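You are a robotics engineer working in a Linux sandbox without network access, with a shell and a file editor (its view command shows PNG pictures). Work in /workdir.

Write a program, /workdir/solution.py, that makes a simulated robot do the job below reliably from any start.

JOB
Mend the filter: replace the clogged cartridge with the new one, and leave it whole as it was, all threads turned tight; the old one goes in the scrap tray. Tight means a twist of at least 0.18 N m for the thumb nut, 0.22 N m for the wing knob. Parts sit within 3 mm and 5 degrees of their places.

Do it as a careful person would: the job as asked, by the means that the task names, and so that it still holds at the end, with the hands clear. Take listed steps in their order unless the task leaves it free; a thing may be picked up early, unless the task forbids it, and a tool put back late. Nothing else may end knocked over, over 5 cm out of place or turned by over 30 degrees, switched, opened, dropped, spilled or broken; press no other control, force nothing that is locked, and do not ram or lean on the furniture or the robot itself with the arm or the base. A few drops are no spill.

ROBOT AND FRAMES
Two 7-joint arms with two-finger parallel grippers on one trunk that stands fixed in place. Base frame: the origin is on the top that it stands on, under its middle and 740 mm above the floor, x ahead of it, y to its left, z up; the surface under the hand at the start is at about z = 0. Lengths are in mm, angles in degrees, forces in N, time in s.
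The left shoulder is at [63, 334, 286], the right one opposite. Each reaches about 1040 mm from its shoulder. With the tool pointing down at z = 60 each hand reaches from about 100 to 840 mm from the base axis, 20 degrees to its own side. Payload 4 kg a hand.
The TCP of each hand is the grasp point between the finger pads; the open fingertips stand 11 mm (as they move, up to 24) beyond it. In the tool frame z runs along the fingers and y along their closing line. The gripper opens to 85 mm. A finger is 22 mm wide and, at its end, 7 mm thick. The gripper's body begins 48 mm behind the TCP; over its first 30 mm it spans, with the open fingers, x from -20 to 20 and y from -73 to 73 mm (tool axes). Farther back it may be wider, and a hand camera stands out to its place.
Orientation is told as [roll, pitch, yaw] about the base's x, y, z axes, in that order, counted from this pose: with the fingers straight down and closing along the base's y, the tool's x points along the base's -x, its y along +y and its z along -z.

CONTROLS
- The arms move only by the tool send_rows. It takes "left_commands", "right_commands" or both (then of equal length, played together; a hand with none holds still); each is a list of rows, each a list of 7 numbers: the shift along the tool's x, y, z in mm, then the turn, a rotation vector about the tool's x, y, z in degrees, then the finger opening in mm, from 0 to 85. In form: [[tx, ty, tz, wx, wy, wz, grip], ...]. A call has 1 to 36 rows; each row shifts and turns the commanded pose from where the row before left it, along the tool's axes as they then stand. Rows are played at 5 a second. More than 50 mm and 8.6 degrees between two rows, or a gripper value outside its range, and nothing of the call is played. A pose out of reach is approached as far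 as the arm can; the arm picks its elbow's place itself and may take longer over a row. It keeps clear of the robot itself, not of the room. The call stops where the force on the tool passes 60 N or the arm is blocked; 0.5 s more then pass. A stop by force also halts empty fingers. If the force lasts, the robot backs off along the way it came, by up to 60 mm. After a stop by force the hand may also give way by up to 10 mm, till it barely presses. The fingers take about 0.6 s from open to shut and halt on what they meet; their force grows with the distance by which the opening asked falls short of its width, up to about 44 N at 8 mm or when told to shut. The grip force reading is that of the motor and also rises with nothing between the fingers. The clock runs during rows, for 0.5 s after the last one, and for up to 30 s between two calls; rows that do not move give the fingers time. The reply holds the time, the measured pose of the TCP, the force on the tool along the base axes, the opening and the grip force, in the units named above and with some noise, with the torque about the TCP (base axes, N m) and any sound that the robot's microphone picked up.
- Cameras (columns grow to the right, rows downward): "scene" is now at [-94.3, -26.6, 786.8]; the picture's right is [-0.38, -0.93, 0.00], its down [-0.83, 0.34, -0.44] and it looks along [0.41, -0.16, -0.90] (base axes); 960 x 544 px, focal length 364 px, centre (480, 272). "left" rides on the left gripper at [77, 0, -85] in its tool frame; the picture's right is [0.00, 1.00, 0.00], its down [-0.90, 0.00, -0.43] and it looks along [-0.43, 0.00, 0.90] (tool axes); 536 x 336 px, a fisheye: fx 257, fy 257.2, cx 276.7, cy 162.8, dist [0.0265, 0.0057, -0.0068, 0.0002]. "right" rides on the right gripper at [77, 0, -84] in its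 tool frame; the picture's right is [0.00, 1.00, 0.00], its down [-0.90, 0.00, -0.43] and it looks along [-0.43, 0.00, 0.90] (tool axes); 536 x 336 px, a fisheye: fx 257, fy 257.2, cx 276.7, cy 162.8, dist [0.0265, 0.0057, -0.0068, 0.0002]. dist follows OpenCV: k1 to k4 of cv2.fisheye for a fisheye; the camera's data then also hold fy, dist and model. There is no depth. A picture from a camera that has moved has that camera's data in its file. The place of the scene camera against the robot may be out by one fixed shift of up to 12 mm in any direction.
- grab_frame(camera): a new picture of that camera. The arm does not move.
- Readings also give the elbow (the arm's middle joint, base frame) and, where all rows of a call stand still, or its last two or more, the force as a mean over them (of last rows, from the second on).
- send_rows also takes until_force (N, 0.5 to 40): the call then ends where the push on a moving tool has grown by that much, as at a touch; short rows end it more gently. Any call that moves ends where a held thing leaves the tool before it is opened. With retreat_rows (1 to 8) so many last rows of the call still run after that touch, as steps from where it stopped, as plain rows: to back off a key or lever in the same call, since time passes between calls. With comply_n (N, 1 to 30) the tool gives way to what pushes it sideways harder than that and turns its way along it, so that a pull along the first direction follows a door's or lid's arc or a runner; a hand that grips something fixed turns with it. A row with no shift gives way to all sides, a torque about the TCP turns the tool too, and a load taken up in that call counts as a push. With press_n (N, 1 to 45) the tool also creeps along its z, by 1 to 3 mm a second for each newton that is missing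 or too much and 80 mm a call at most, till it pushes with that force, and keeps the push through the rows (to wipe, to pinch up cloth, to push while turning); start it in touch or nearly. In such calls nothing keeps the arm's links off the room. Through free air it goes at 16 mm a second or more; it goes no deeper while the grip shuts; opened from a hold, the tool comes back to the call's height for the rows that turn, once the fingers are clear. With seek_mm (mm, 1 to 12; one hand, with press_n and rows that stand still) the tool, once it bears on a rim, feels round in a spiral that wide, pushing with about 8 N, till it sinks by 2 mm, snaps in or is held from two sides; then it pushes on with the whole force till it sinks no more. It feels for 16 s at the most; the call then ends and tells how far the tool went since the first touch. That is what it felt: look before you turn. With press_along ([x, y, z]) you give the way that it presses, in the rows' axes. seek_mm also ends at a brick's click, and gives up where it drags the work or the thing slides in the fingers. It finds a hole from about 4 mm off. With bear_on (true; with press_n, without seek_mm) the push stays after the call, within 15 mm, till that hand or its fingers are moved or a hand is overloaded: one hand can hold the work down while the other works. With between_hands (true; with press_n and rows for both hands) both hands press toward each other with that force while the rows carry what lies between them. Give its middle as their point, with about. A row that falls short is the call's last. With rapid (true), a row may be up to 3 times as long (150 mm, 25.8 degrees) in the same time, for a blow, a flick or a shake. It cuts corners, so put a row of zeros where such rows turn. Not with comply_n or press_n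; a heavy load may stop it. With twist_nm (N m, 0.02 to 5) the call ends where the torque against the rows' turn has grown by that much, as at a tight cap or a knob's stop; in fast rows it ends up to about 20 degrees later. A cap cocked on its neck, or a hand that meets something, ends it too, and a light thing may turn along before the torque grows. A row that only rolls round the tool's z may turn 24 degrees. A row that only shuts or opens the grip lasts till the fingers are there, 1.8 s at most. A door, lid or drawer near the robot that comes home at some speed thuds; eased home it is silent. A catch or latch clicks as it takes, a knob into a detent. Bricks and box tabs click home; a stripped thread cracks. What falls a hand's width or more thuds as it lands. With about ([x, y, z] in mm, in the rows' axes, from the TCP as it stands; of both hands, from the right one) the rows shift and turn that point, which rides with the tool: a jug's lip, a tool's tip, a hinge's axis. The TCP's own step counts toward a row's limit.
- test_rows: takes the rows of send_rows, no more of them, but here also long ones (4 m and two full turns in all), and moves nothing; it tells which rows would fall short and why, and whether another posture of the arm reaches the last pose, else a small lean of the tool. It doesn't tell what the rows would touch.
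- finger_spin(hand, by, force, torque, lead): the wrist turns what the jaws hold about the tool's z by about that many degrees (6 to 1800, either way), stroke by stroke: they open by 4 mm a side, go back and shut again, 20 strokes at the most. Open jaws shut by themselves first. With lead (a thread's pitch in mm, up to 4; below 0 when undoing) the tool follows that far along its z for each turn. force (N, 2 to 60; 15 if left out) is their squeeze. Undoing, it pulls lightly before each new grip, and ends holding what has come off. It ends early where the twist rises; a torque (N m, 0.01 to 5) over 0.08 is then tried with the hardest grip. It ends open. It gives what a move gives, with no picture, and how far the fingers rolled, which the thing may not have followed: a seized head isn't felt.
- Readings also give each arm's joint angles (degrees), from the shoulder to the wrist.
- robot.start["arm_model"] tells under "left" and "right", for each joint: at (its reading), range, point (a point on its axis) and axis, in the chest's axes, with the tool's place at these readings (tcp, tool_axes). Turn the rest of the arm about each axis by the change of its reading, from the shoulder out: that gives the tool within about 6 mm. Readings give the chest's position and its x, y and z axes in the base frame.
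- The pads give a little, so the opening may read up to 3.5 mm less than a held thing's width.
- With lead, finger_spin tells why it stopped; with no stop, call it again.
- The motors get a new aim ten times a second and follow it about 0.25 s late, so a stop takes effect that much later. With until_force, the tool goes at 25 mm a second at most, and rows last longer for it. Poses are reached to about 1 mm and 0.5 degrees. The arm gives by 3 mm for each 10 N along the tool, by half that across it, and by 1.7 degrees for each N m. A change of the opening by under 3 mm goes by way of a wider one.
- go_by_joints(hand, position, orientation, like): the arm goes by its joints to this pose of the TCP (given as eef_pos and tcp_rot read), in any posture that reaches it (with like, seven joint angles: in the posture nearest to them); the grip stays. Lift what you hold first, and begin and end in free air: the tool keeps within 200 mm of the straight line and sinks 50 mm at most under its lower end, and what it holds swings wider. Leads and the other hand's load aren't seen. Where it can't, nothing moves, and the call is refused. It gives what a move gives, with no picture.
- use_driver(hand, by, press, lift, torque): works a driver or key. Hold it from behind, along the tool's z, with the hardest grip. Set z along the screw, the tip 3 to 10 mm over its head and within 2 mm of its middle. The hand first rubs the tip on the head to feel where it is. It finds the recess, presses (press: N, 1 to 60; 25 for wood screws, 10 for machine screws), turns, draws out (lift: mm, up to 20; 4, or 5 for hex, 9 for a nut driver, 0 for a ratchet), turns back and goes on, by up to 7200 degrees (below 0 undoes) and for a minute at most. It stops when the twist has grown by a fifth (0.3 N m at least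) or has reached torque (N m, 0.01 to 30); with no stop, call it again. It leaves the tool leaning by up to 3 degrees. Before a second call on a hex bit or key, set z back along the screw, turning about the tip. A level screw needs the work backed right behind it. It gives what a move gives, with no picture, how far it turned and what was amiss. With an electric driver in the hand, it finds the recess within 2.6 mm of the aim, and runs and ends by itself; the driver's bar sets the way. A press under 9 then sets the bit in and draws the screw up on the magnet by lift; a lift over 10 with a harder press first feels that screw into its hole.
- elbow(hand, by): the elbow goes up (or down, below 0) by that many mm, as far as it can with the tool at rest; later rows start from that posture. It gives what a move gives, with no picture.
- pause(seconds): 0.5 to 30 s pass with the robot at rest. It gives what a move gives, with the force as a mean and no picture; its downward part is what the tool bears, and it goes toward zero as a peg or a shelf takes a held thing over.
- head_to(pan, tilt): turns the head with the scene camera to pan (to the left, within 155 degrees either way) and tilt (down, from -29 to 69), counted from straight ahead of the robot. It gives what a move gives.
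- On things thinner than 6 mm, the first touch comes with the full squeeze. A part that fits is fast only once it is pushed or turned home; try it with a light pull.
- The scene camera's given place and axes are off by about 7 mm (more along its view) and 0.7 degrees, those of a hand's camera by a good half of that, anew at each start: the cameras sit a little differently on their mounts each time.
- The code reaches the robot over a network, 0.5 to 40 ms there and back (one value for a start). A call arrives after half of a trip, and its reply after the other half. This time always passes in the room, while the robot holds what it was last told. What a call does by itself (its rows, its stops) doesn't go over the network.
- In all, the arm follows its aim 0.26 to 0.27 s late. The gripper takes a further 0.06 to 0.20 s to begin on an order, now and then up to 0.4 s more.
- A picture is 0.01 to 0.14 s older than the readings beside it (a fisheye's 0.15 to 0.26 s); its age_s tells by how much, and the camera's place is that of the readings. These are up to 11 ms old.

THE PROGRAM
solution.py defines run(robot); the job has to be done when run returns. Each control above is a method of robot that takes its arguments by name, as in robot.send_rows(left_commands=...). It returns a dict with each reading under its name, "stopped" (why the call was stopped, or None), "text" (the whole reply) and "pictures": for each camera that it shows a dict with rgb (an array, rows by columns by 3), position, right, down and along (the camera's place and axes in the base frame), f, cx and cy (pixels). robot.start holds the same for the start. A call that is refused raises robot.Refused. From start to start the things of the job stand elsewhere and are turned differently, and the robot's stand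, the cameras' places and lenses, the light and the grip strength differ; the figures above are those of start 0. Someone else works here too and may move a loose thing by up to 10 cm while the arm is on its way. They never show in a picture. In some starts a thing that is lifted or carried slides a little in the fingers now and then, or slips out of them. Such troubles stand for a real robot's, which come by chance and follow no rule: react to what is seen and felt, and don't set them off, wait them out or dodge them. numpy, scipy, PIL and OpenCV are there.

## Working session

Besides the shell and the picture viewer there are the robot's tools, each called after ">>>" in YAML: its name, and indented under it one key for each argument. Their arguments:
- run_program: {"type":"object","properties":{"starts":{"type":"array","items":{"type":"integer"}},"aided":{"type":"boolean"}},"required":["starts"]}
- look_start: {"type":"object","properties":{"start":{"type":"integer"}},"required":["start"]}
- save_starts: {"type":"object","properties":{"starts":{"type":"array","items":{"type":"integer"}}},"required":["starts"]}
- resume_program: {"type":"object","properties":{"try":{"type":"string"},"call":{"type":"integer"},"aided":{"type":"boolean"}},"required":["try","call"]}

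Start 0 reads:
clock: 0.0
left_eef_pos: [459.3, 23.2, 412.8]
left_tcp_rot: [0.0, 0.0, 0.0]
left_contact_force: [0.1, 0.5, 0.1]
left_wrist_torque: [0.05, -0.01, -0.01]
left_finger_gap: 85.1
left_gripper_force: 0.0
left_joint angles: [36.8, 27.8, -1.1, 50.5, 0.5, 101.8, 142.3]
left_elbow: [217.1, 215.8, 656.2]
right_eef_pos: [438.5, -398.2, 370.3]
right_tcp_rot: [0.0, 0.0, 0.0]
right_contact_force: [-0.2, 0.3, 0.2]
right_wrist_torque: [0.01, 0.01, -0.02]
right_finger_gap: 85.3
right_gripper_force: 0.1
right_joint angles: [37.5, 14.1, 62.8, 85.6, -12.5, 87.9, -155.0]
right_elbow: [151.8, -270.4, 692.6]
chest position: [0.0, -0.0, 285.7]
chest axes: [[1.0, 0.0, 0.0], [0.0, 1.0, 0.0], [0.0, 0.0, 1.0]]
head pan, tilt: [-22.0, 63.9]
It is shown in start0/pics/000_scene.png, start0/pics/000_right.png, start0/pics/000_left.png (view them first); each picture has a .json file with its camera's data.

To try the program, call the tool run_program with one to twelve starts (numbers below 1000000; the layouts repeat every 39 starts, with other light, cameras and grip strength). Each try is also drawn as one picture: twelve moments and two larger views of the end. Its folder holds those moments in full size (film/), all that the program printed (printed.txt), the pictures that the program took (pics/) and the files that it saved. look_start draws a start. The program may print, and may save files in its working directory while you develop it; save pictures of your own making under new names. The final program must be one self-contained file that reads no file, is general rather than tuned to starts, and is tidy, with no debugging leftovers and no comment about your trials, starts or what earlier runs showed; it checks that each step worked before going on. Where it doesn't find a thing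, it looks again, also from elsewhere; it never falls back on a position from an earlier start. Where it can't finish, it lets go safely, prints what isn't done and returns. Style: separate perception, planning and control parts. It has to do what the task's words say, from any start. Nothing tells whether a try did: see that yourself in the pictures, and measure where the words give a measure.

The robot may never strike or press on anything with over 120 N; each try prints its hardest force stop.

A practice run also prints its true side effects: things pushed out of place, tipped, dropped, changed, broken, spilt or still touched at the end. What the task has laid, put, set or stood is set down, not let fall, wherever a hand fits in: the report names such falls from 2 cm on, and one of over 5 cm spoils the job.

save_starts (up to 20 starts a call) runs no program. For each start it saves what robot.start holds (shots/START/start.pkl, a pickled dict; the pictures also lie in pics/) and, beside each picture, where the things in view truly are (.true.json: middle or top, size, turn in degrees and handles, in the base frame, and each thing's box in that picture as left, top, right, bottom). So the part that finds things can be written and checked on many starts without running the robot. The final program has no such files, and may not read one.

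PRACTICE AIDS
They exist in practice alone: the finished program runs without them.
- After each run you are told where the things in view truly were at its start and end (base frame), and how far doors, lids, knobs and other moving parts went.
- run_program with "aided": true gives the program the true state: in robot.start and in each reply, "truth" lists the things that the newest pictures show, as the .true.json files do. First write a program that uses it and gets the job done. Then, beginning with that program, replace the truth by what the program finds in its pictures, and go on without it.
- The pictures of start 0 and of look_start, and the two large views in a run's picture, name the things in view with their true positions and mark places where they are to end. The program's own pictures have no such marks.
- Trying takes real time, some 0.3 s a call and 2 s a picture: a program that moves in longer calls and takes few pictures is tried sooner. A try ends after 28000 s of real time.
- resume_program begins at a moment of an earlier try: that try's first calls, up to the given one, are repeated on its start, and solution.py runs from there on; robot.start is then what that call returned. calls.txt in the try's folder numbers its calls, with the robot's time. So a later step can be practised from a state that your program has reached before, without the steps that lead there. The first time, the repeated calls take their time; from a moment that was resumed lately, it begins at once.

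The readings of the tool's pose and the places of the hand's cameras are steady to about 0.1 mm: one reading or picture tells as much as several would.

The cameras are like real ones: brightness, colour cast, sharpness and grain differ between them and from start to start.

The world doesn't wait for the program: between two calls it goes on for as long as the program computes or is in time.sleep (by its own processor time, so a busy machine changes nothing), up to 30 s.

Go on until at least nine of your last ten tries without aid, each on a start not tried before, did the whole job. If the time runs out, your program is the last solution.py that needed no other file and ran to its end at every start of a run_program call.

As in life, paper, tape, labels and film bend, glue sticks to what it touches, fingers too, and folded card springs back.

```bash
cd /workdir; ls -laR . | head -50; cat start0/pics/*.json; nproc; free -g; python3 -c "import cv2, numpy, scipy; print(cv2.__version__, numpy.__version__, scipy.__version__)"; python3 --version
```

```text
.:
total 16
drwxr-xr-x  4 agent agent 4096 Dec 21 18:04 .
drwxr-xr-x 22 root  root  4096 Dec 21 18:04 ..
drwxr-xr-x  2 agent agent 4096 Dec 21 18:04 pics
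drwxr-xr-x  3 agent agent 4096 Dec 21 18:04 start0

./pics:
total 8
drwxr-xr-x 2 agent agent 4096 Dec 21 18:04 .
drwxr-xr-x 4 agent agent 4096 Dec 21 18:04 ..

./start0:
total 12
drwxr-xr-x 3 agent agent 4096 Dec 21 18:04 .
drwxr-xr-x 4 agent agent 4096 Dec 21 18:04 ..
drwxr-xr-x 2 agent agent 4096 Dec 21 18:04 pics

./start0/pics:
total 1108
drwxr-xr-x 2 agent agent   4096 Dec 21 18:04 .
drwxr-xr-x 3 agent agent   4096 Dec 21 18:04 ..
-rw-r--r-- 1 agent agent    267 Jan  1  1970 000_left.json
-rw-r--r-- 1 agent agent 221451 Jan  1  1970 000_left.png
-rw-r--r-- 1 agent agent    268 Jan  1  1970 000_right.json
-rw-r--r-- 1 agent agent 227629 Jan  1  1970 000_right.png
-rw-r--r-- 1 agent agent    195 Jan  1  1970 000_scene.json
-rw-r--r-- 1 agent agent 657862 Jan  1  1970 000_scene.png
{"position": [382.2, 23.6, 497.0], "right": [-0.0007, 1.0, 0.0002], "down": [0.9025, 0.0005, 0.4306], "along": [0.4306, 0.0003, -0.9025], "f": 257.0, "cx": 276.7, "cy": 162.8, "fy": 257.2, "dist": [0.0265, 0.0057, -0.0068, 0.0002], "model": "fisheye", "age_s": 0.224}{"position": [362.1, -398.6, 454.9], "right": [-0.001, 1.0, 0.0001], "down": [0.9025, 0.0008, 0.4306], "along": [0.4306, 0.0005, -0.9025], "f": 257.0, "cx": 276.7, "cy": 162.8, "fy": 257.2, "dist": [0.0265, 0.0057, -0.0068, 0.0002], "model": "fisheye", "age_s": 0.197}{"position": [-94.3, -26.6, 786.8], "right": [-0.3751, -0.927, 0.0], "down": [-0.8326, 0.3369, -0.4395], "along": [0.4075, -0.1649, -0.8982], "f": 363.9, "cx": 480.0, "cy": 272.0, "age_s": 0.114}2
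               total        used        free      shared  buff/cache   available
Mem:               3           0           3           0           0           3
Swap:              0           0           0
4.12.0 2.3.5 1.16.1
Python 3.13.15
```

View /workdir/start0/pics/000_scene.png

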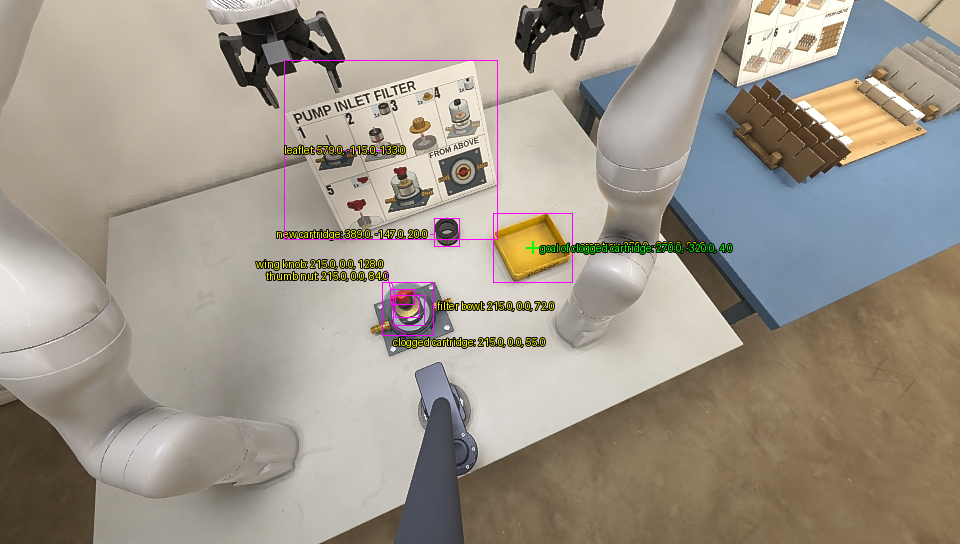

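View /workdir/start0/pics/000_right.png

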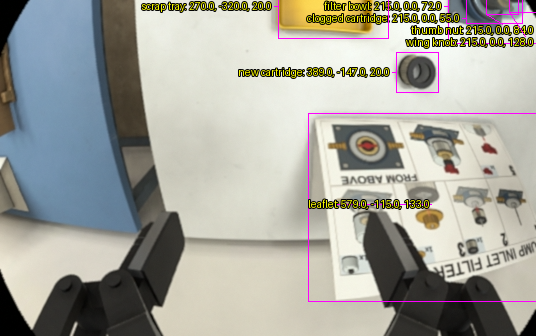

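View /workdir/start0/pics/000_left.png

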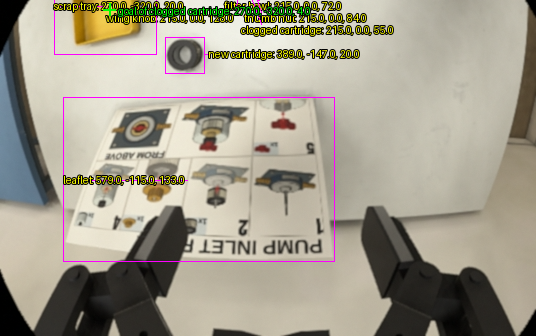

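>>> save_starts:
  starts: [0,1,2,3,4,5,6,7,8,9,10,11,12,13,14,15,16,17,18,19]

```text
shots/0: start.pkl, pics/000_scene.true.json, pics/000_right.true.json, pics/000_left.true.json
shots/1: start.pkl, pics/000_scene.true.json, pics/000_right.true.json, pics/000_left.true.json
shots/2: start.pkl, pics/000_scene.true.json, pics/000_right.true.json, pics/000_left.true.json
shots/3: start.pkl, pics/000_scene.true.json, pics/000_right.true.json, pics/000_left.true.json
shots/4: start.pkl, pics/000_scene.true.json, pics/000_right.true.json, pics/000_left.true.json
shots/5: start.pkl, pics/000_scene.true.json, pics/000_right.true.json, pics/000_left.true.json
shots/6: start.pkl, pics/000_scene.true.json, pics/000_right.true.json, pics/000_left.true.json
shots/7: start.pkl, pics/000_scene.true.json, pics/000_right.true.json, pics/000_left.true.json
shots/8: start.pkl, pics/000_scene.true.json, pics/000_right.true.json, pics/000_left.true.json
shots/9: start.pkl, pics/000_scene.true.json, pics/000_right.true.json, pics/000_left.true.json
shots/10: start.pkl, pics/000_scene.true.json, pics/000_right.true.json, pics/000_left.true.json
shots/11: start.pkl, pics/000_scene.true.json, pics/000_right.true.json, pics/000_left.true.json
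shots/12: start.pkl, pics/000_scene.true.json, pics/000_right.true.json, pics/000_left.true.json
shots/13: start.pkl, pics/000_scene.true.json, pics/000_right.true.json, pics/000_left.true.json
shots/14: start.pkl, pics/000_scene.true.json, pics/000_right.true.json, pics/000_left.true.json
shots/15: start.pkl, pics/000_scene.true.json, pics/000_right.true.json, pics/000_left.true.json
shots/16: start.pkl, pics/000_scene.true.json, pics/000_right.true.json, pics/000_left.true.json
shots/17: start.pkl, pics/000_scene.true.json, pics/000_right.true.json, pics/000_left.true.json
shots/18: start.pkl, pics/000_scene.true.json, pics/000_right.true.json, pics/000_left.true.json
shots/19: start.pkl, pics/000_scene.true.json, pics/000_right.true.json, pics/000_left.true.json
```

>>> look_start:
  start: 1

```text
clock: 0.0
left_eef_pos: [425.3, 174.8, 321.4]
left_tcp_rot: [0.0, 0.0, 0.0]
left_contact_force: [-0.5, 1.3, -0.6]
left_wrist_torque: [0.03, 0.01, 0.0]
left_finger_gap: 85.3
left_gripper_force: 0.1
left_joint angles: [-20.3, 22.4, -62.2, 88.5, 19.9, 81.2, 136.9]
left_elbow: [203.2, 394.3, 676.7]
right_eef_pos: [312.5, -209.5, 394.6]
right_tcp_rot: [0.0, 0.0, 0.0]
right_contact_force: [0.5, -0.4, 0.0]
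right_wrist_torque: [0.02, 0.03, 0.02]
right_finger_gap: 85.0
right_gripper_force: 0.1
right_joint angles: [83.5, -9.7, 48.5, 96.1, 7.3, 90.4, 144.6]
right_elbow: [61.3, -397.1, 702.0]
chest position: [0.0, 0.0, 285.9]
chest axes: [[1.0, -0.0004, 0.0], [0.0004, 1.0, 0.0], [0.0, 0.0, 1.0]]
head pan, tilt: [12.2, 65.1]
pictures: runs/002_start1/pics/000_scene.png, runs/002_start1/pics/000_right.png, runs/002_start1/pics/000_left.png
```

>>> save_starts:
  starts: [20,21,22,23,24,25,26,27,28,29,30,31,32,33,34,35,36,37,38]

```text
shots/20: start.pkl, pics/000_scene.true.json, pics/000_right.true.json, pics/000_left.true.json
shots/21: start.pkl, pics/000_scene.true.json, pics/000_right.true.json, pics/000_left.true.json
shots/22: start.pkl, pics/000_scene.true.json, pics/000_right.true.json, pics/000_left.true.json
shots/23: start.pkl, pics/000_scene.true.json, pics/000_right.true.json, pics/000_left.true.json
shots/24: start.pkl, pics/000_scene.true.json, pics/000_right.true.json, pics/000_left.true.json
shots/25: start.pkl, pics/000_scene.true.json, pics/000_right.true.json, pics/000_left.true.json
shots/26: start.pkl, pics/000_scene.true.json, pics/000_right.true.json, pics/000_left.true.json
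shots/27: start.pkl, pics/000_scene.true.json, pics/000_right.true.json, pics/000_left.true.json
shots/28: start.pkl, pics/000_scene.true.json, pics/000_right.true.json, pics/000_left.true.json
shots/29: start.pkl, pics/000_scene.true.json, pics/000_right.true.json, pics/000_left.true.json
shots/30: start.pkl, pics/000_scene.true.json, pics/000_right.true.json, pics/000_left.true.json
shots/31: start.pkl, pics/000_scene.true.json, pics/000_right.true.json, pics/000_left.true.json
shots/32: start.pkl, pics/000_scene.true.json, pics/000_right.true.json, pics/000_left.true.json
shots/33: start.pkl, pics/000_scene.true.json, pics/000_right.true.json, pics/000_left.true.json
shots/34: start.pkl, pics/000_scene.true.json, pics/000_right.true.json, pics/000_left.true.json
shots/35: start.pkl, pics/000_scene.true.json, pics/000_right.true.json, pics/000_left.true.json
shots/36: start.pkl, pics/000_scene.true.json, pics/000_right.true.json, pics/000_left.true.json
shots/37: start.pkl, pics/000_scene.true.json, pics/000_right.true.json, pics/000_left.true.json
shots/38: start.pkl, pics/000_scene.true.json, pics/000_right.true.json, pics/000_left.true.json
```

```bash
cd /workdir; ls -R shots/0 runs; cat shots/0/pics/000_scene.true.json; echo; python3 -c "
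import pickle
d=pickle.load(open('shots/0/start.pkl','rb'))
for k,v in d.items():
    if k=='pictures':
        for c,p in v.items(): print(c,{a:(b if a!='rgb' else b.shape) for a,b in p.items()})
    else: print(k,':',v)
"
```

```text
runs:
002_start1

runs/002_start1:
pics

runs/002_start1/pics:
000_left.json
000_left.png
000_right.json
000_right.png
000_scene.json
000_scene.png

shots/0:
pics
start.pkl

shots/0/pics:
000_left.json
000_left.png
000_left.true.json
000_right.json
000_right.png
000_right.true.json
000_scene.json
000_scene.png
000_scene.true.json
{"time_s": 0.0, "things": [{"name": "new cartridge", "centre": [389.0, -147.0, 20.0], "size": [56.0, 56.0, 40.0], "yaw": -105.0, "tilt": 0, "foot_top_z": [0.0, 40.0], "box": [434, 218, 459, 246]}, {"name": "filter bowl", "centre": [215.0, 0.0, 72.0], "size": [91.0, 91.0, 88.0], "yaw": -90.0, "tilt": 0, "foot_top_z": [28.0, 116.0], "box": [382, 282, 433, 335]}, {"name": "thumb nut", "centre": [215.0, 0.0, 84.0], "size": [49.0, 49.0, 19.0], "yaw": -90.0, "tilt": 0, "foot_top_z": [75.0, 94.0], "box": [395, 295, 419, 317]}, {"name": "wing knob", "centre": [215.0, 0.0, 128.0], "size": [46.0, 20.0, 24.0], "yaw": -90.0, "tilt": 0, "foot_top_z": [116.0, 140.0], "box": [390, 289, 414, 304]}, {"name": "clogged cartridge", "centre": [215.0, 0.0, 55.0], "size": [56.0, 56.0, 40.0], "yaw": -90.0, "tilt": 0, "foot_top_z": [35.0, 75.0], "box": [393, 295, 424, 325]}, {"name": "scrap tray", "top": [270.0, -320.0, 4.0], "size": [144.0, 124.0], "yaw": -90.0}, {"name": "leaflet", "centre": [579.0, -115.0, 133.0], "size": [420.0, 193.0, 265.0], "yaw": -89.0, "tilt": 0, "foot_top_z": [0.0, 265.0], "box": [284, 60, 497, 239]}, {"name": "scrap tray", "centre": [270.0, -320.0, 20.0], "size": [150.0, 130.0, 40.0], "yaw": -90.0, "tilt": 0,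 "foot_top_z": [0.0, 40.0], "box": [493, 213, 572, 282]}]}
stopped : None
text : clock: 0.0
left_eef_pos: [459.3, 23.2, 412.8]
left_tcp_rot: [0.0, 0.0, 0.0]
left_contact_force: [0.1, 0.5, 0.1]
left_wrist_torque: [0.05, -0.01, -0.01]
left_finger_gap: 85.1
left_gripper_force: 0.0
left_joint angles: [36.8, 27.8, -1.1, 50.5, 0.5, 101.8, 142.3]
left_elbow: [217.1, 215.8, 656.2]
right_eef_pos: [438.5, -398.2, 370.3]
right_tcp_rot: [0.0, 0.0, 0.0]
right_contact_force: [-0.2, 0.3, 0.2]
right_wrist_torque: [0.01, 0.01, -0.02]
right_finger_gap: 85.3
right_gripper_force: 0.1
right_joint angles: [37.5, 14.1, 62.8, 85.6, -12.5, 87.9, -155.0]
right_elbow: [151.8, -270.4, 692.6]
chest position: [0.0, -0.0, 285.7]
chest axes: [[1.0, 0.0, 0.0], [0.0, 1.0, 0.0], [0.0, 0.0, 1.0]]
head pan, tilt: [-22.0, 63.9]
clock : 0.0
left_eef_pos : [459.3, 23.2, 412.8]
left_tcp_rot : [0.0, 0.0, 0.0]
left_contact_force : [0.1, 0.5, 0.1]
left_wrist_torque : [0.05, -0.01, -0.01]
left_finger_gap : 85.1
left_gripper_force : 0.0
left_joint angles : [36.8, 27.8, -1.1, 50.5, 0.5, 101.8, 142.3]
left_elbow : [217.1, 215.8, 656.2]
right_eef_pos : [438.5, -398.2, 370.3]
right_tcp_rot : [0.0, 0.0, 0.0]
right_contact_force : [-0.2, 0.3, 0.2]
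right_wrist_torque : [0.01, 0.01, -0.02]
right_finger_gap : 85.3
right_gripper_force : 0.1
right_joint angles : [37.5, 14.1, 62.8, 85.6, -12.5, 87.9, -155.0]
right_elbow : [151.8, -270.4, 692.6]
chest position : [0.0, -0.0, 285.7]
chest axes : [[1.0, 0.0, 0.0], [0.0, 1.0, 0.0], [0.0, 0.0, 1.0]]
head pan, tilt : [-22.0, 63.9]
scene {'position': array([-94.3, -26.6, 786.8]), 'right': array([-0.3751, -0.927 ,  0.    ]), 'down': array([-0.8326,  0.3369, -0.4395]), 'along': array([ 0.4075, -0.1649, -0.8982]), 'f': 363.9, 'cx': 480.0, 'cy': 272.0, 'age_s': 0.114, 'rgb': (544, 960, 3)}
right {'position': array([ 362.1, -398.6,  454.9]), 'right': array([-1.e-03,  1.e+00,  1.e-04]), 'down': array([9.025e-01, 8.000e-04, 4.306e-01]), 'along': array([ 4.306e-01,  5.000e-04, -9.025e-01]), 'f': 257.0, 'cx': 276.7, 'cy': 162.8, 'fy': 257.2, 'dist': array([ 0.0265,  0.0057, -0.0068,  0.0002]), 'model': 'fisheye', 'age_s': 0.197, 'rgb': (336, 536, 3)}
left {'position': array([382.2,  23.6, 497. ]), 'right': array([-7.e-04,  1.e+00,  2.e-04]), 'down': array([9.025e-01, 5.000e-04, 4.306e-01]), 'along': array([ 4.306e-01,  3.000e-04, -9.025e-01]), 'f': 257.0, 'cx': 276.7, 'cy': 162.8, 'fy': 257.2, 'dist': array([ 0.0265,  0.0057, -0.0068,  0.0002]), 'model': 'fisheye', 'age_s': 0.224, 'rgb': (336, 536, 3)}
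arm_model : {'left': {'at': [36.85, 27.76, -1.13, 50.47, 0.54, 101.77, 142.26], 'range': [[-175.0, 175.0], [-126.0, 126.0], [-175.0, 175.0], [2.0, 145.0], [-175.0, 175.0], [-117.0, 117.0], [-175.0, 175.0]], 'point': [[60.0, 330.0, -128.3], [63.2, 334.3, 0.0], [145.4, 280.6, 186.2], [219.9, 216.9, 372.4], [377.4, 86.9, 415.0], [459.3, 23.3, 436.6], [459.2, 23.2, 269.2]], 'axis': [[0.0, 0.0, -1.0], [0.5997, 0.8002, 0.0], [0.3727, -0.2793, 0.8849], [0.6136, 0.7896, -0.0092], [0.7742, -0.5992, 0.2041], [0.6121, 0.7908, 0.0], [0.0, 0.0, -1.0]], 'slides': [False, False, False, False, False, False, False], 'tcp': [459.2, 23.2, 127.1], 'tool_axes': [[-1.0, 0.0, 0.0], [0.0, 1.0, 0.0], [0.0, 0.0, -1.0]]}, 'right': {'at': [37.54, 14.1, 62.83, 85.59, -12.53, 87.89, -154.97], 'range': [[-175.0, 175.0], [-126.0, 126.0], [-175.0, 175.0], [2.0, 145.0], [-175.0, 175.0], [-117.0, 117.0], [-175.0, 175.0]], 'point': [[60.0, -330.0, -128.3], [63.3, -334.3, 0.0], [107.8, -308.1, 204.1], [151.0, -271.2, 406.7], [342.4, -353.7, 397.8], [438.4, -398.3, 393.9], [438.5, -398.2, 226.5]], 'axis': [[0.0, 0.0, 1.0], [-0.6093, 0.793, 0.0], [-0.1932, -0.1485, -0.9699], [0.4059, 0.8878, -0.2168], [-0.9055, 0.4229, 0.0364], [0.4232, 0.9061, 0.0], [-0.0004, 0.0002, 1.0]], 'slides': [False, False, False, False, False, False, False], 'tcp': [438.5, -398.2, 84.4], 'tool_axes': [[-1.0, 0.0, -0.0004], [0.0, 1.0, -0.0002], [0.0004, -0.0002, -1.0]]}}
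```

View /workdir/runs/002_start1/pics/000_scene.png

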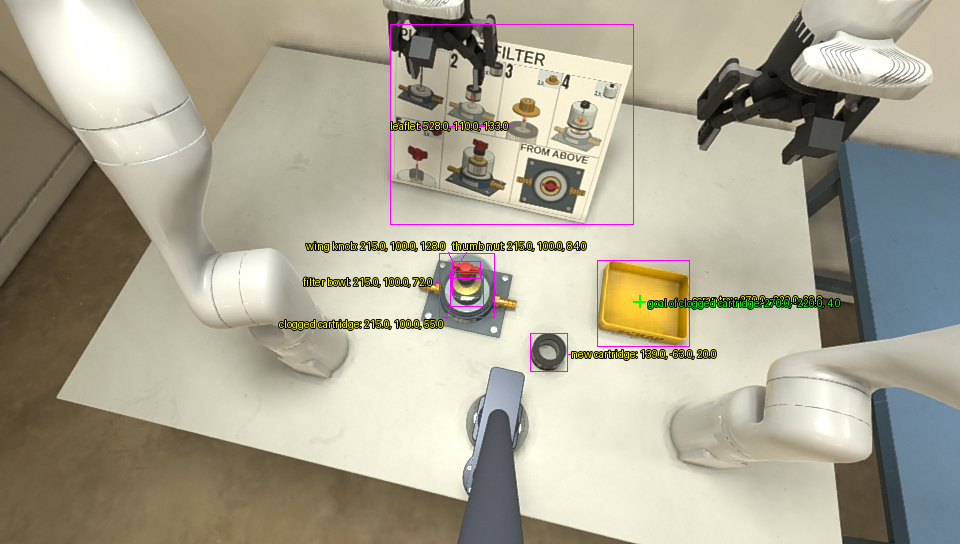

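```bash
cd /workdir; cat > tab.py <<'E'
import json,pickle,glob
for s in range(39):
    th={}
    for c in ('scene','left','right'):
        for t in json.load(open(f'shots/{s}/pics/000_{c}.true.json'))['things']:
            if 'centre' in t: th.setdefault(t['name'],t)
    d=pickle.load(open(f'shots/{s}/start.pkl','rb'))
    def f(n):
        t=th.get(n)
        return f"{n[:5]} {[int(x) for x in t['centre']]} y{int(t['yaw'])}" if t else n[:5]+' -'
    print(s,f('wing knob'),f('new cartridge'),f('scrap tray'),f('leaflet'),'| L',[int(x) for x in d['left_eef_pos']],'R',[int(x) for x in d['right_eef_pos']],d['head pan, tilt'], d['pictures']['scene']['position'], d['pictures']['scene']['f'], [n for n in th if n not in ('wing knob','new cartridge','scrap tray','leaflet','filter bowl','thumb nut','clogged cartridge')])
sizes={}
for s in range(39):
    for t in json.load(open(f'shots/{s}/pics/000_scene.true.json'))['things']:
        sizes.setdefault(t['name'],set()).add((tuple(t['size']),tuple(t.get('foot_top_z',()))))
print(sizes)
E
python3 tab.py
```

```text
0 wing  [215, 0, 128] y-90 new c [389, -147, 20] y-105 scrap [270, -320, 20] y-90 leafl [579, -115, 133] y-89 | L [459, 23, 412] R [438, -398, 370] [-22.0, 63.9] [-94.3 -26.6 786.8] 363.9 []
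1 wing  [215, 100, 128] y-90 new c [139, -63, 20] y-36 scrap [270, -220, 20] y-90 leafl [528, 110, 133] y-92 | L [425, 174, 321] R [312, -209, 394] [12.2, 65.1] [-92.6  14.6 785.4] 442.5 []
2 wing  [215, 0, 128] y-90 new c [299, -164, 20] y-22 scrap [270, -320, 20] y-90 leafl [631, 102, 133] y-99 | L [459, 2, 362] R [424, -461, 404] [1.8, 68.8] [-96.8   1.9 781.2] 437.9 []
3 wing  [165, 50, 128] y-90 new c [114, -84, 20] y131 scrap - leafl [517, -69, 133] y-99 | L [458, -27, 397] R [419, -487, 412] [-18.2, 68.1] [-98.9 -20.1 781.9] 443.2 []
4 wing  [165, 100, 128] y-90 new c [162, -46, 20] y-128 scrap [220, -220, 20] y-90 leafl [586, 111, 133] y-89 | L [426, 172, 360] R [312, -210, 395] [23.2, 66.2] [-98.2  26.5 784.1] 334.6 []
5 wing  [215, 100, 128] y-90 new c [137, -60, 20] y-26 scrap [270, -220, 20] y-90 leafl [554, 130, 133] y-103 | L [433, 154, 328] R [387, -248, 371] [10.1, 61.3] [-86.3  13.2 790.2] 403.0 []
6 wing  [600, -85, 128] y0 new c [659, 60, 20] y-165 scrap - leafl [544, 310, 133] y-16 | L [357, 116, 392] R [393, -239, 380] [-2.5, 44.1] [-63.6  -4.2 816. ] 371.8 []
7 wing  [215, 100, 128] y-90 new c [58, 94, 20] y-90 scrap [270, -220, 20] y-90 leafl [533, 171, 133] y-96 | L [336, 167, 384] R [423, -180, 316] [-3.6, 70.5] [-99.8  -3.7 779.3] 379.1 []
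8 wing  [215, 0, 128] y-90 new c [35, -210, 20] y-168 scrap - leafl [588, -35, 133] y-85 | L [457, -43, 400] R [417, -550, 381] [-32.7, 63.5] [-99.9 -38.6 787.4] 362.8 []
9 wing  [185, -200, 128] y90 new c [309, -149, 20] y-89 scrap - leafl - | L [459, -5, 367] R [437, -594, 321] [9.3, 59.7] [-83.8  12.4 792.3] 385.1 []
10 wing  [215, 100, 128] y-90 new c [167, -74, 20] y-125 scrap [270, -220, 20] y-90 leafl [626, -5, 133] y-89 | L [435, 148, 360] R [404, -219, 388] [-9.5, 66.2] [-93.5 -11.1 784.1] 335.9 []
11 wing  [215, 50, 128] y-90 new c [384, 38, 20] y104 scrap [227, -198, 20] y-77 leafl [581, 72, 133] y-91 | L [349, 139, 413] R [477, -260, 327] [-26.2, 66.2] [-99.6 -29.6 784.2] 355.4 []
12 wing  [215, 100, 128] y-90 new c [167, -74, 20] y-11 scrap [270, -220, 20] y-90 leafl [601, -6, 133] y-92 | L [366, 82, 402] R [344, -150, 392] [18.2, 68.8] [-99.9  19.8 781.2] 348.8 []
13 wing  [215, 0, 128] y-90 new c [285, -148, 20] y-102 scrap [270, -320, 20] y-90 leafl [638, 24, 133] y-96 | L [539, -69, 295] R [431, -412, 381] [-6.2, 65.6] [-92.1  -7.4 784.8] 331.9 []
14 wing  [265, 50, 128] y-90 new c [240, -137, 20] y-27 scrap [320, -270, 20] y-90 leafl [698, 54, 133] y-94 | L [458, 40, 381] R [379, -259, 380] [-13.8, 62.2] [-88.7 -17.4 788.9] 330.5 []
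15 wing  [115, 150, 128] y-90 new c [202, -28, 20] y-132 scrap [170, -170, 20] y-90 leafl [424, 239, 133] y-87 | L [487, 331, 331] R [370, -66, 388] [-15.7, 68.8] [-99.1 -17.1 781.2] 382.2 []
16 wing  [215, 100, 128] y-90 new c [338, 36, 20] y179 scrap [270, -220, 20] y-90 leafl [560, 77, 133] y-93 | L [352, 132, 405] R [489, -236, 322] [-31.3, 68.8] [-106.   -32.8  781.2] 359.5 []
17 wing  [265, 50, 128] y-90 new c [110, 2, 20] y128 scrap [320, -270, 20] y-90 leafl [618, 91, 133] y-103 | L [538, 72, 351] R [363, -281, 381] [-23.1, 66.8] [-98.9 -26.  783.5] 331.2 []
18 wing  [600, -85, 128] y0 new c [696, 40, 20] y172 scrap - leafl [610, 235, 133] y-14 | L [432, 157, 349] R [342, -156, 408] [-16.7, 37.2] [-61.5 -29.7 828.1] 381.1 []
19 wing  [265, 50, 128] y-90 new c [210, -118, 20] y80 scrap [320, -270, 20] y-90 leafl [625, -83, 133] y-88 | L [458, 29, 371] R [344, -304, 405] [6.9, 68.8] [-97.2   7.7 781.2] 410.5 []
20 wing  [215, -50, 128] y-90 new c [19, -198, 20] y41 scrap [270, -370, 20] y-90 leafl [605, 48, 133] y-84 | L [454, -70, 415] R [434, -539, 359] [-19.5, 68.9] [-100.7  -21.   781. ] 450.3 []
21 wing  [600, -85, 128] y0 new c [634, 53, 20] y-37 scrap - leafl - | L [353, 130, 391] R [322, -193, 408] [0.0, 45.8] [-6.530e+01  1.000e-01  8.133e+02] 401.9 []
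22 wing  [215, 50, 128] y-90 new c [223, -70, 20] y77 scrap [270, -270, 20] y-90 leafl [534, 113, 133] y-95 | L [458, 31, 376] R [488, -415, 334] [-12.9, 65.2] [-92.9 -15.3 785.3] 407.4 []
23 wing  [215, -50, 128] y-90 new c [192, -214, 20] y49 scrap [270, -370, 20] y-90 leafl [554, 83, 133] y-83 | L [452, -79, 295] R [399, -487, 339] [-41.6, 68.8] [-112.8  -42.   781.2] 367.3 []
24 wing  [215, 100, 128] y-90 new c [202, -71, 20] y-48 scrap [270, -220, 20] y-90 leafl [597, 1, 133] y-99 | L [357, 118, 404] R [421, -184, 357] [-5.5, 65.7] [-92.1  -6.5 784.8] 335.8 []
25 wing  [600, -85, 128] y0 new c [727, -98, 20] y33 scrap - leafl - | L [361, 102, 388] R [417, -192, 343] [-0.3, 45.0] [-6.440e+01 -5.000e-01  8.147e+02] 347.4 []
26 wing  [115, 150, 128] y-90 new c [259, 99, 20] y-23 scrap [170, -170, 20] y-90 leafl [470, 168, 133] y-80 | L [434, 452, 384] R [375, -11, 335] [-8.2, 68.8] [-97.5  -9.  781.2] 402.0 []
27 wing  [215, 50, 128] y-90 new c [261, -125, 20] y-166 scrap [270, -270, 20] y-90 leafl [639, 58, 133] y-91 | L [455, 60, 409] R [366, -277, 334] [3.4, 68.8] [-96.9   3.7 781.1] 370.2 []
28 wing  [600, -85, 128] y0 new c [671, 52, 20] y68 scrap - leafl [503, 253, 133] y-10 | L [363, 97, 383] R [332, -175, 418] [-26.1, 34.6] [-65.9 -46.2 832.9] 330.6 []
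29 wing  [600, -85, 128] y0 new c [705, -204, 20] y-93 scrap - leafl [481, 234, 133] y-16 | L [365, 89, 384] R [374, -267, 335] [-4.0, 44.1] [-63.7  -6.8 816.1] 362.8 []
30 wing  [265, 50, 128] y-90 new c [376, 131, 20] y22 scrap [279, -173, 20] y166 leafl [663, -43, 133] y-79 | L [337, 166, 418] R [426, -173, 368] [9.1, 64.3] [-90.5  11.1 786.4] 430.9 []
31 wing  [600, -85, 128] y0 new c [727, -284, 20] y-24 scrap - leafl [621, 239, 133] y21 | L [368, 75, 335] R [474, -266, 317] [-9.2, 44.5] [-65.1 -15.4 815.5] 404.4 []
32 wing  [215, 0, 128] y-90 new c [245, -173, 20] y-121 scrap [270, -320, 20] y-90 leafl [581, -113, 133] y-88 | L [539, -63, 295] R [368, -506, 405] [-10.1, 66.0] [-93.4 -11.9 784.3] 341.6 []
33 wing  [215, 50, 128] y-90 new c [209, -96, 20] y76 scrap [270, -270, 20] y-90 leafl [532, 139, 133] y-95 | L [459, 29, 378] R [348, -299, 389] [-5.8, 59.8] [-83.3  -7.8 792.2] 408.5 []
34 wing  [265, 100, 128] y-90 new c [387, 146, 20] y91 scrap [320, -220, 20] y-90 leafl [606, 167, 133] y-97 | L [342, 156, 418] R [361, -103, 354] [-10.4, 63.4] [-89.6 -12.9 787.4] 412.1 []
35 wing  [265, 50, 128] y-90 new c [364, -172, 20] y110 scrap [186, -177, 20] y-170 leafl [582, 145, 133] y-84 | L [458, 37, 423] R [380, -259, 351] [3.1, 68.8] [-96.8   3.4 781.2] 325.8 []
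36 wing  [215, 100, 128] y-90 new c [147, -40, 20] y-125 scrap [270, -220, 20] y-90 leafl [544, 22, 133] y-100 | L [431, 158, 350] R [404, -220, 367] [3.2, 65.2] [-91.1   3.9 785.3] 335.3 []
37 wing  [165, -50, 128] y-90 new c [81, -190, 20] y153 scrap [220, -370, 20] y-90 leafl [555, -110, 133] y-92 | L [458, -30, 412] R [376, -501, 405] [-51.8, 66.2] [-118.4  -52.9  784. ] 451.7 []
38 wing  [165, -50, 128] y-90 new c [119, -228, 20] y-32 scrap [220, -370, 20] y-90 leafl [520, -151, 133] y-91 | L [459, -18, 408] R [360, -512, 358] [-28.2, 67.9] [-103.1  -30.5  782.1] 416.1 []
{'new cartridge': {((56.0, 56.0, 40.0), (0.0, 40.0))}, 'filter bowl': {((91.0, 91.0, 88.0), (28.0, 116.0))}, 'thumb nut': {((49.0, 49.0, 19.0), (75.0, 94.0))}, 'wing knob': {((46.0, 20.0, 24.0), (116.0, 140.0))}, 'clogged cartridge': {((56.0, 56.0, 40.0), (35.0, 75.0))}, 'scrap tray': {((150.0, 130.0, 40.0), (0.0, 40.0)), ((144.0, 124.0), ())}, 'leaflet': {((420.0, 193.0, 265.0), (0.0, 265.0))}}
```

```bash
cd /workdir; python3 -c "
from PIL import Image
ims=[Image.open(f'shots/{s}/pics/000_scene.png').resize((480,272)) for s in range(20)]
W=Image.new('RGB',(480*4,272*5))
for i,m in enumerate(ims): W.paste(m,((i%4)*480,(i//4)*272))
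W.save('pics/m1.png')
ims=[Image.open(f'shots/{s}/pics/000_scene.png').resize((480,272)) for s in range(20,39)]
W=Image.new('RGB',(480*4,272*5))
for i,m in enumerate(ims): W.paste(m,((i%4)*480,(i//4)*272))
W.save('pics/m2.png')
Image.open('shots/1/pics/000_scene.png').crop((380,20,720,380)).resize((1360,1440),Image.LANCZOS).save('pics/z.png')
"
```

```text
(no output)
```

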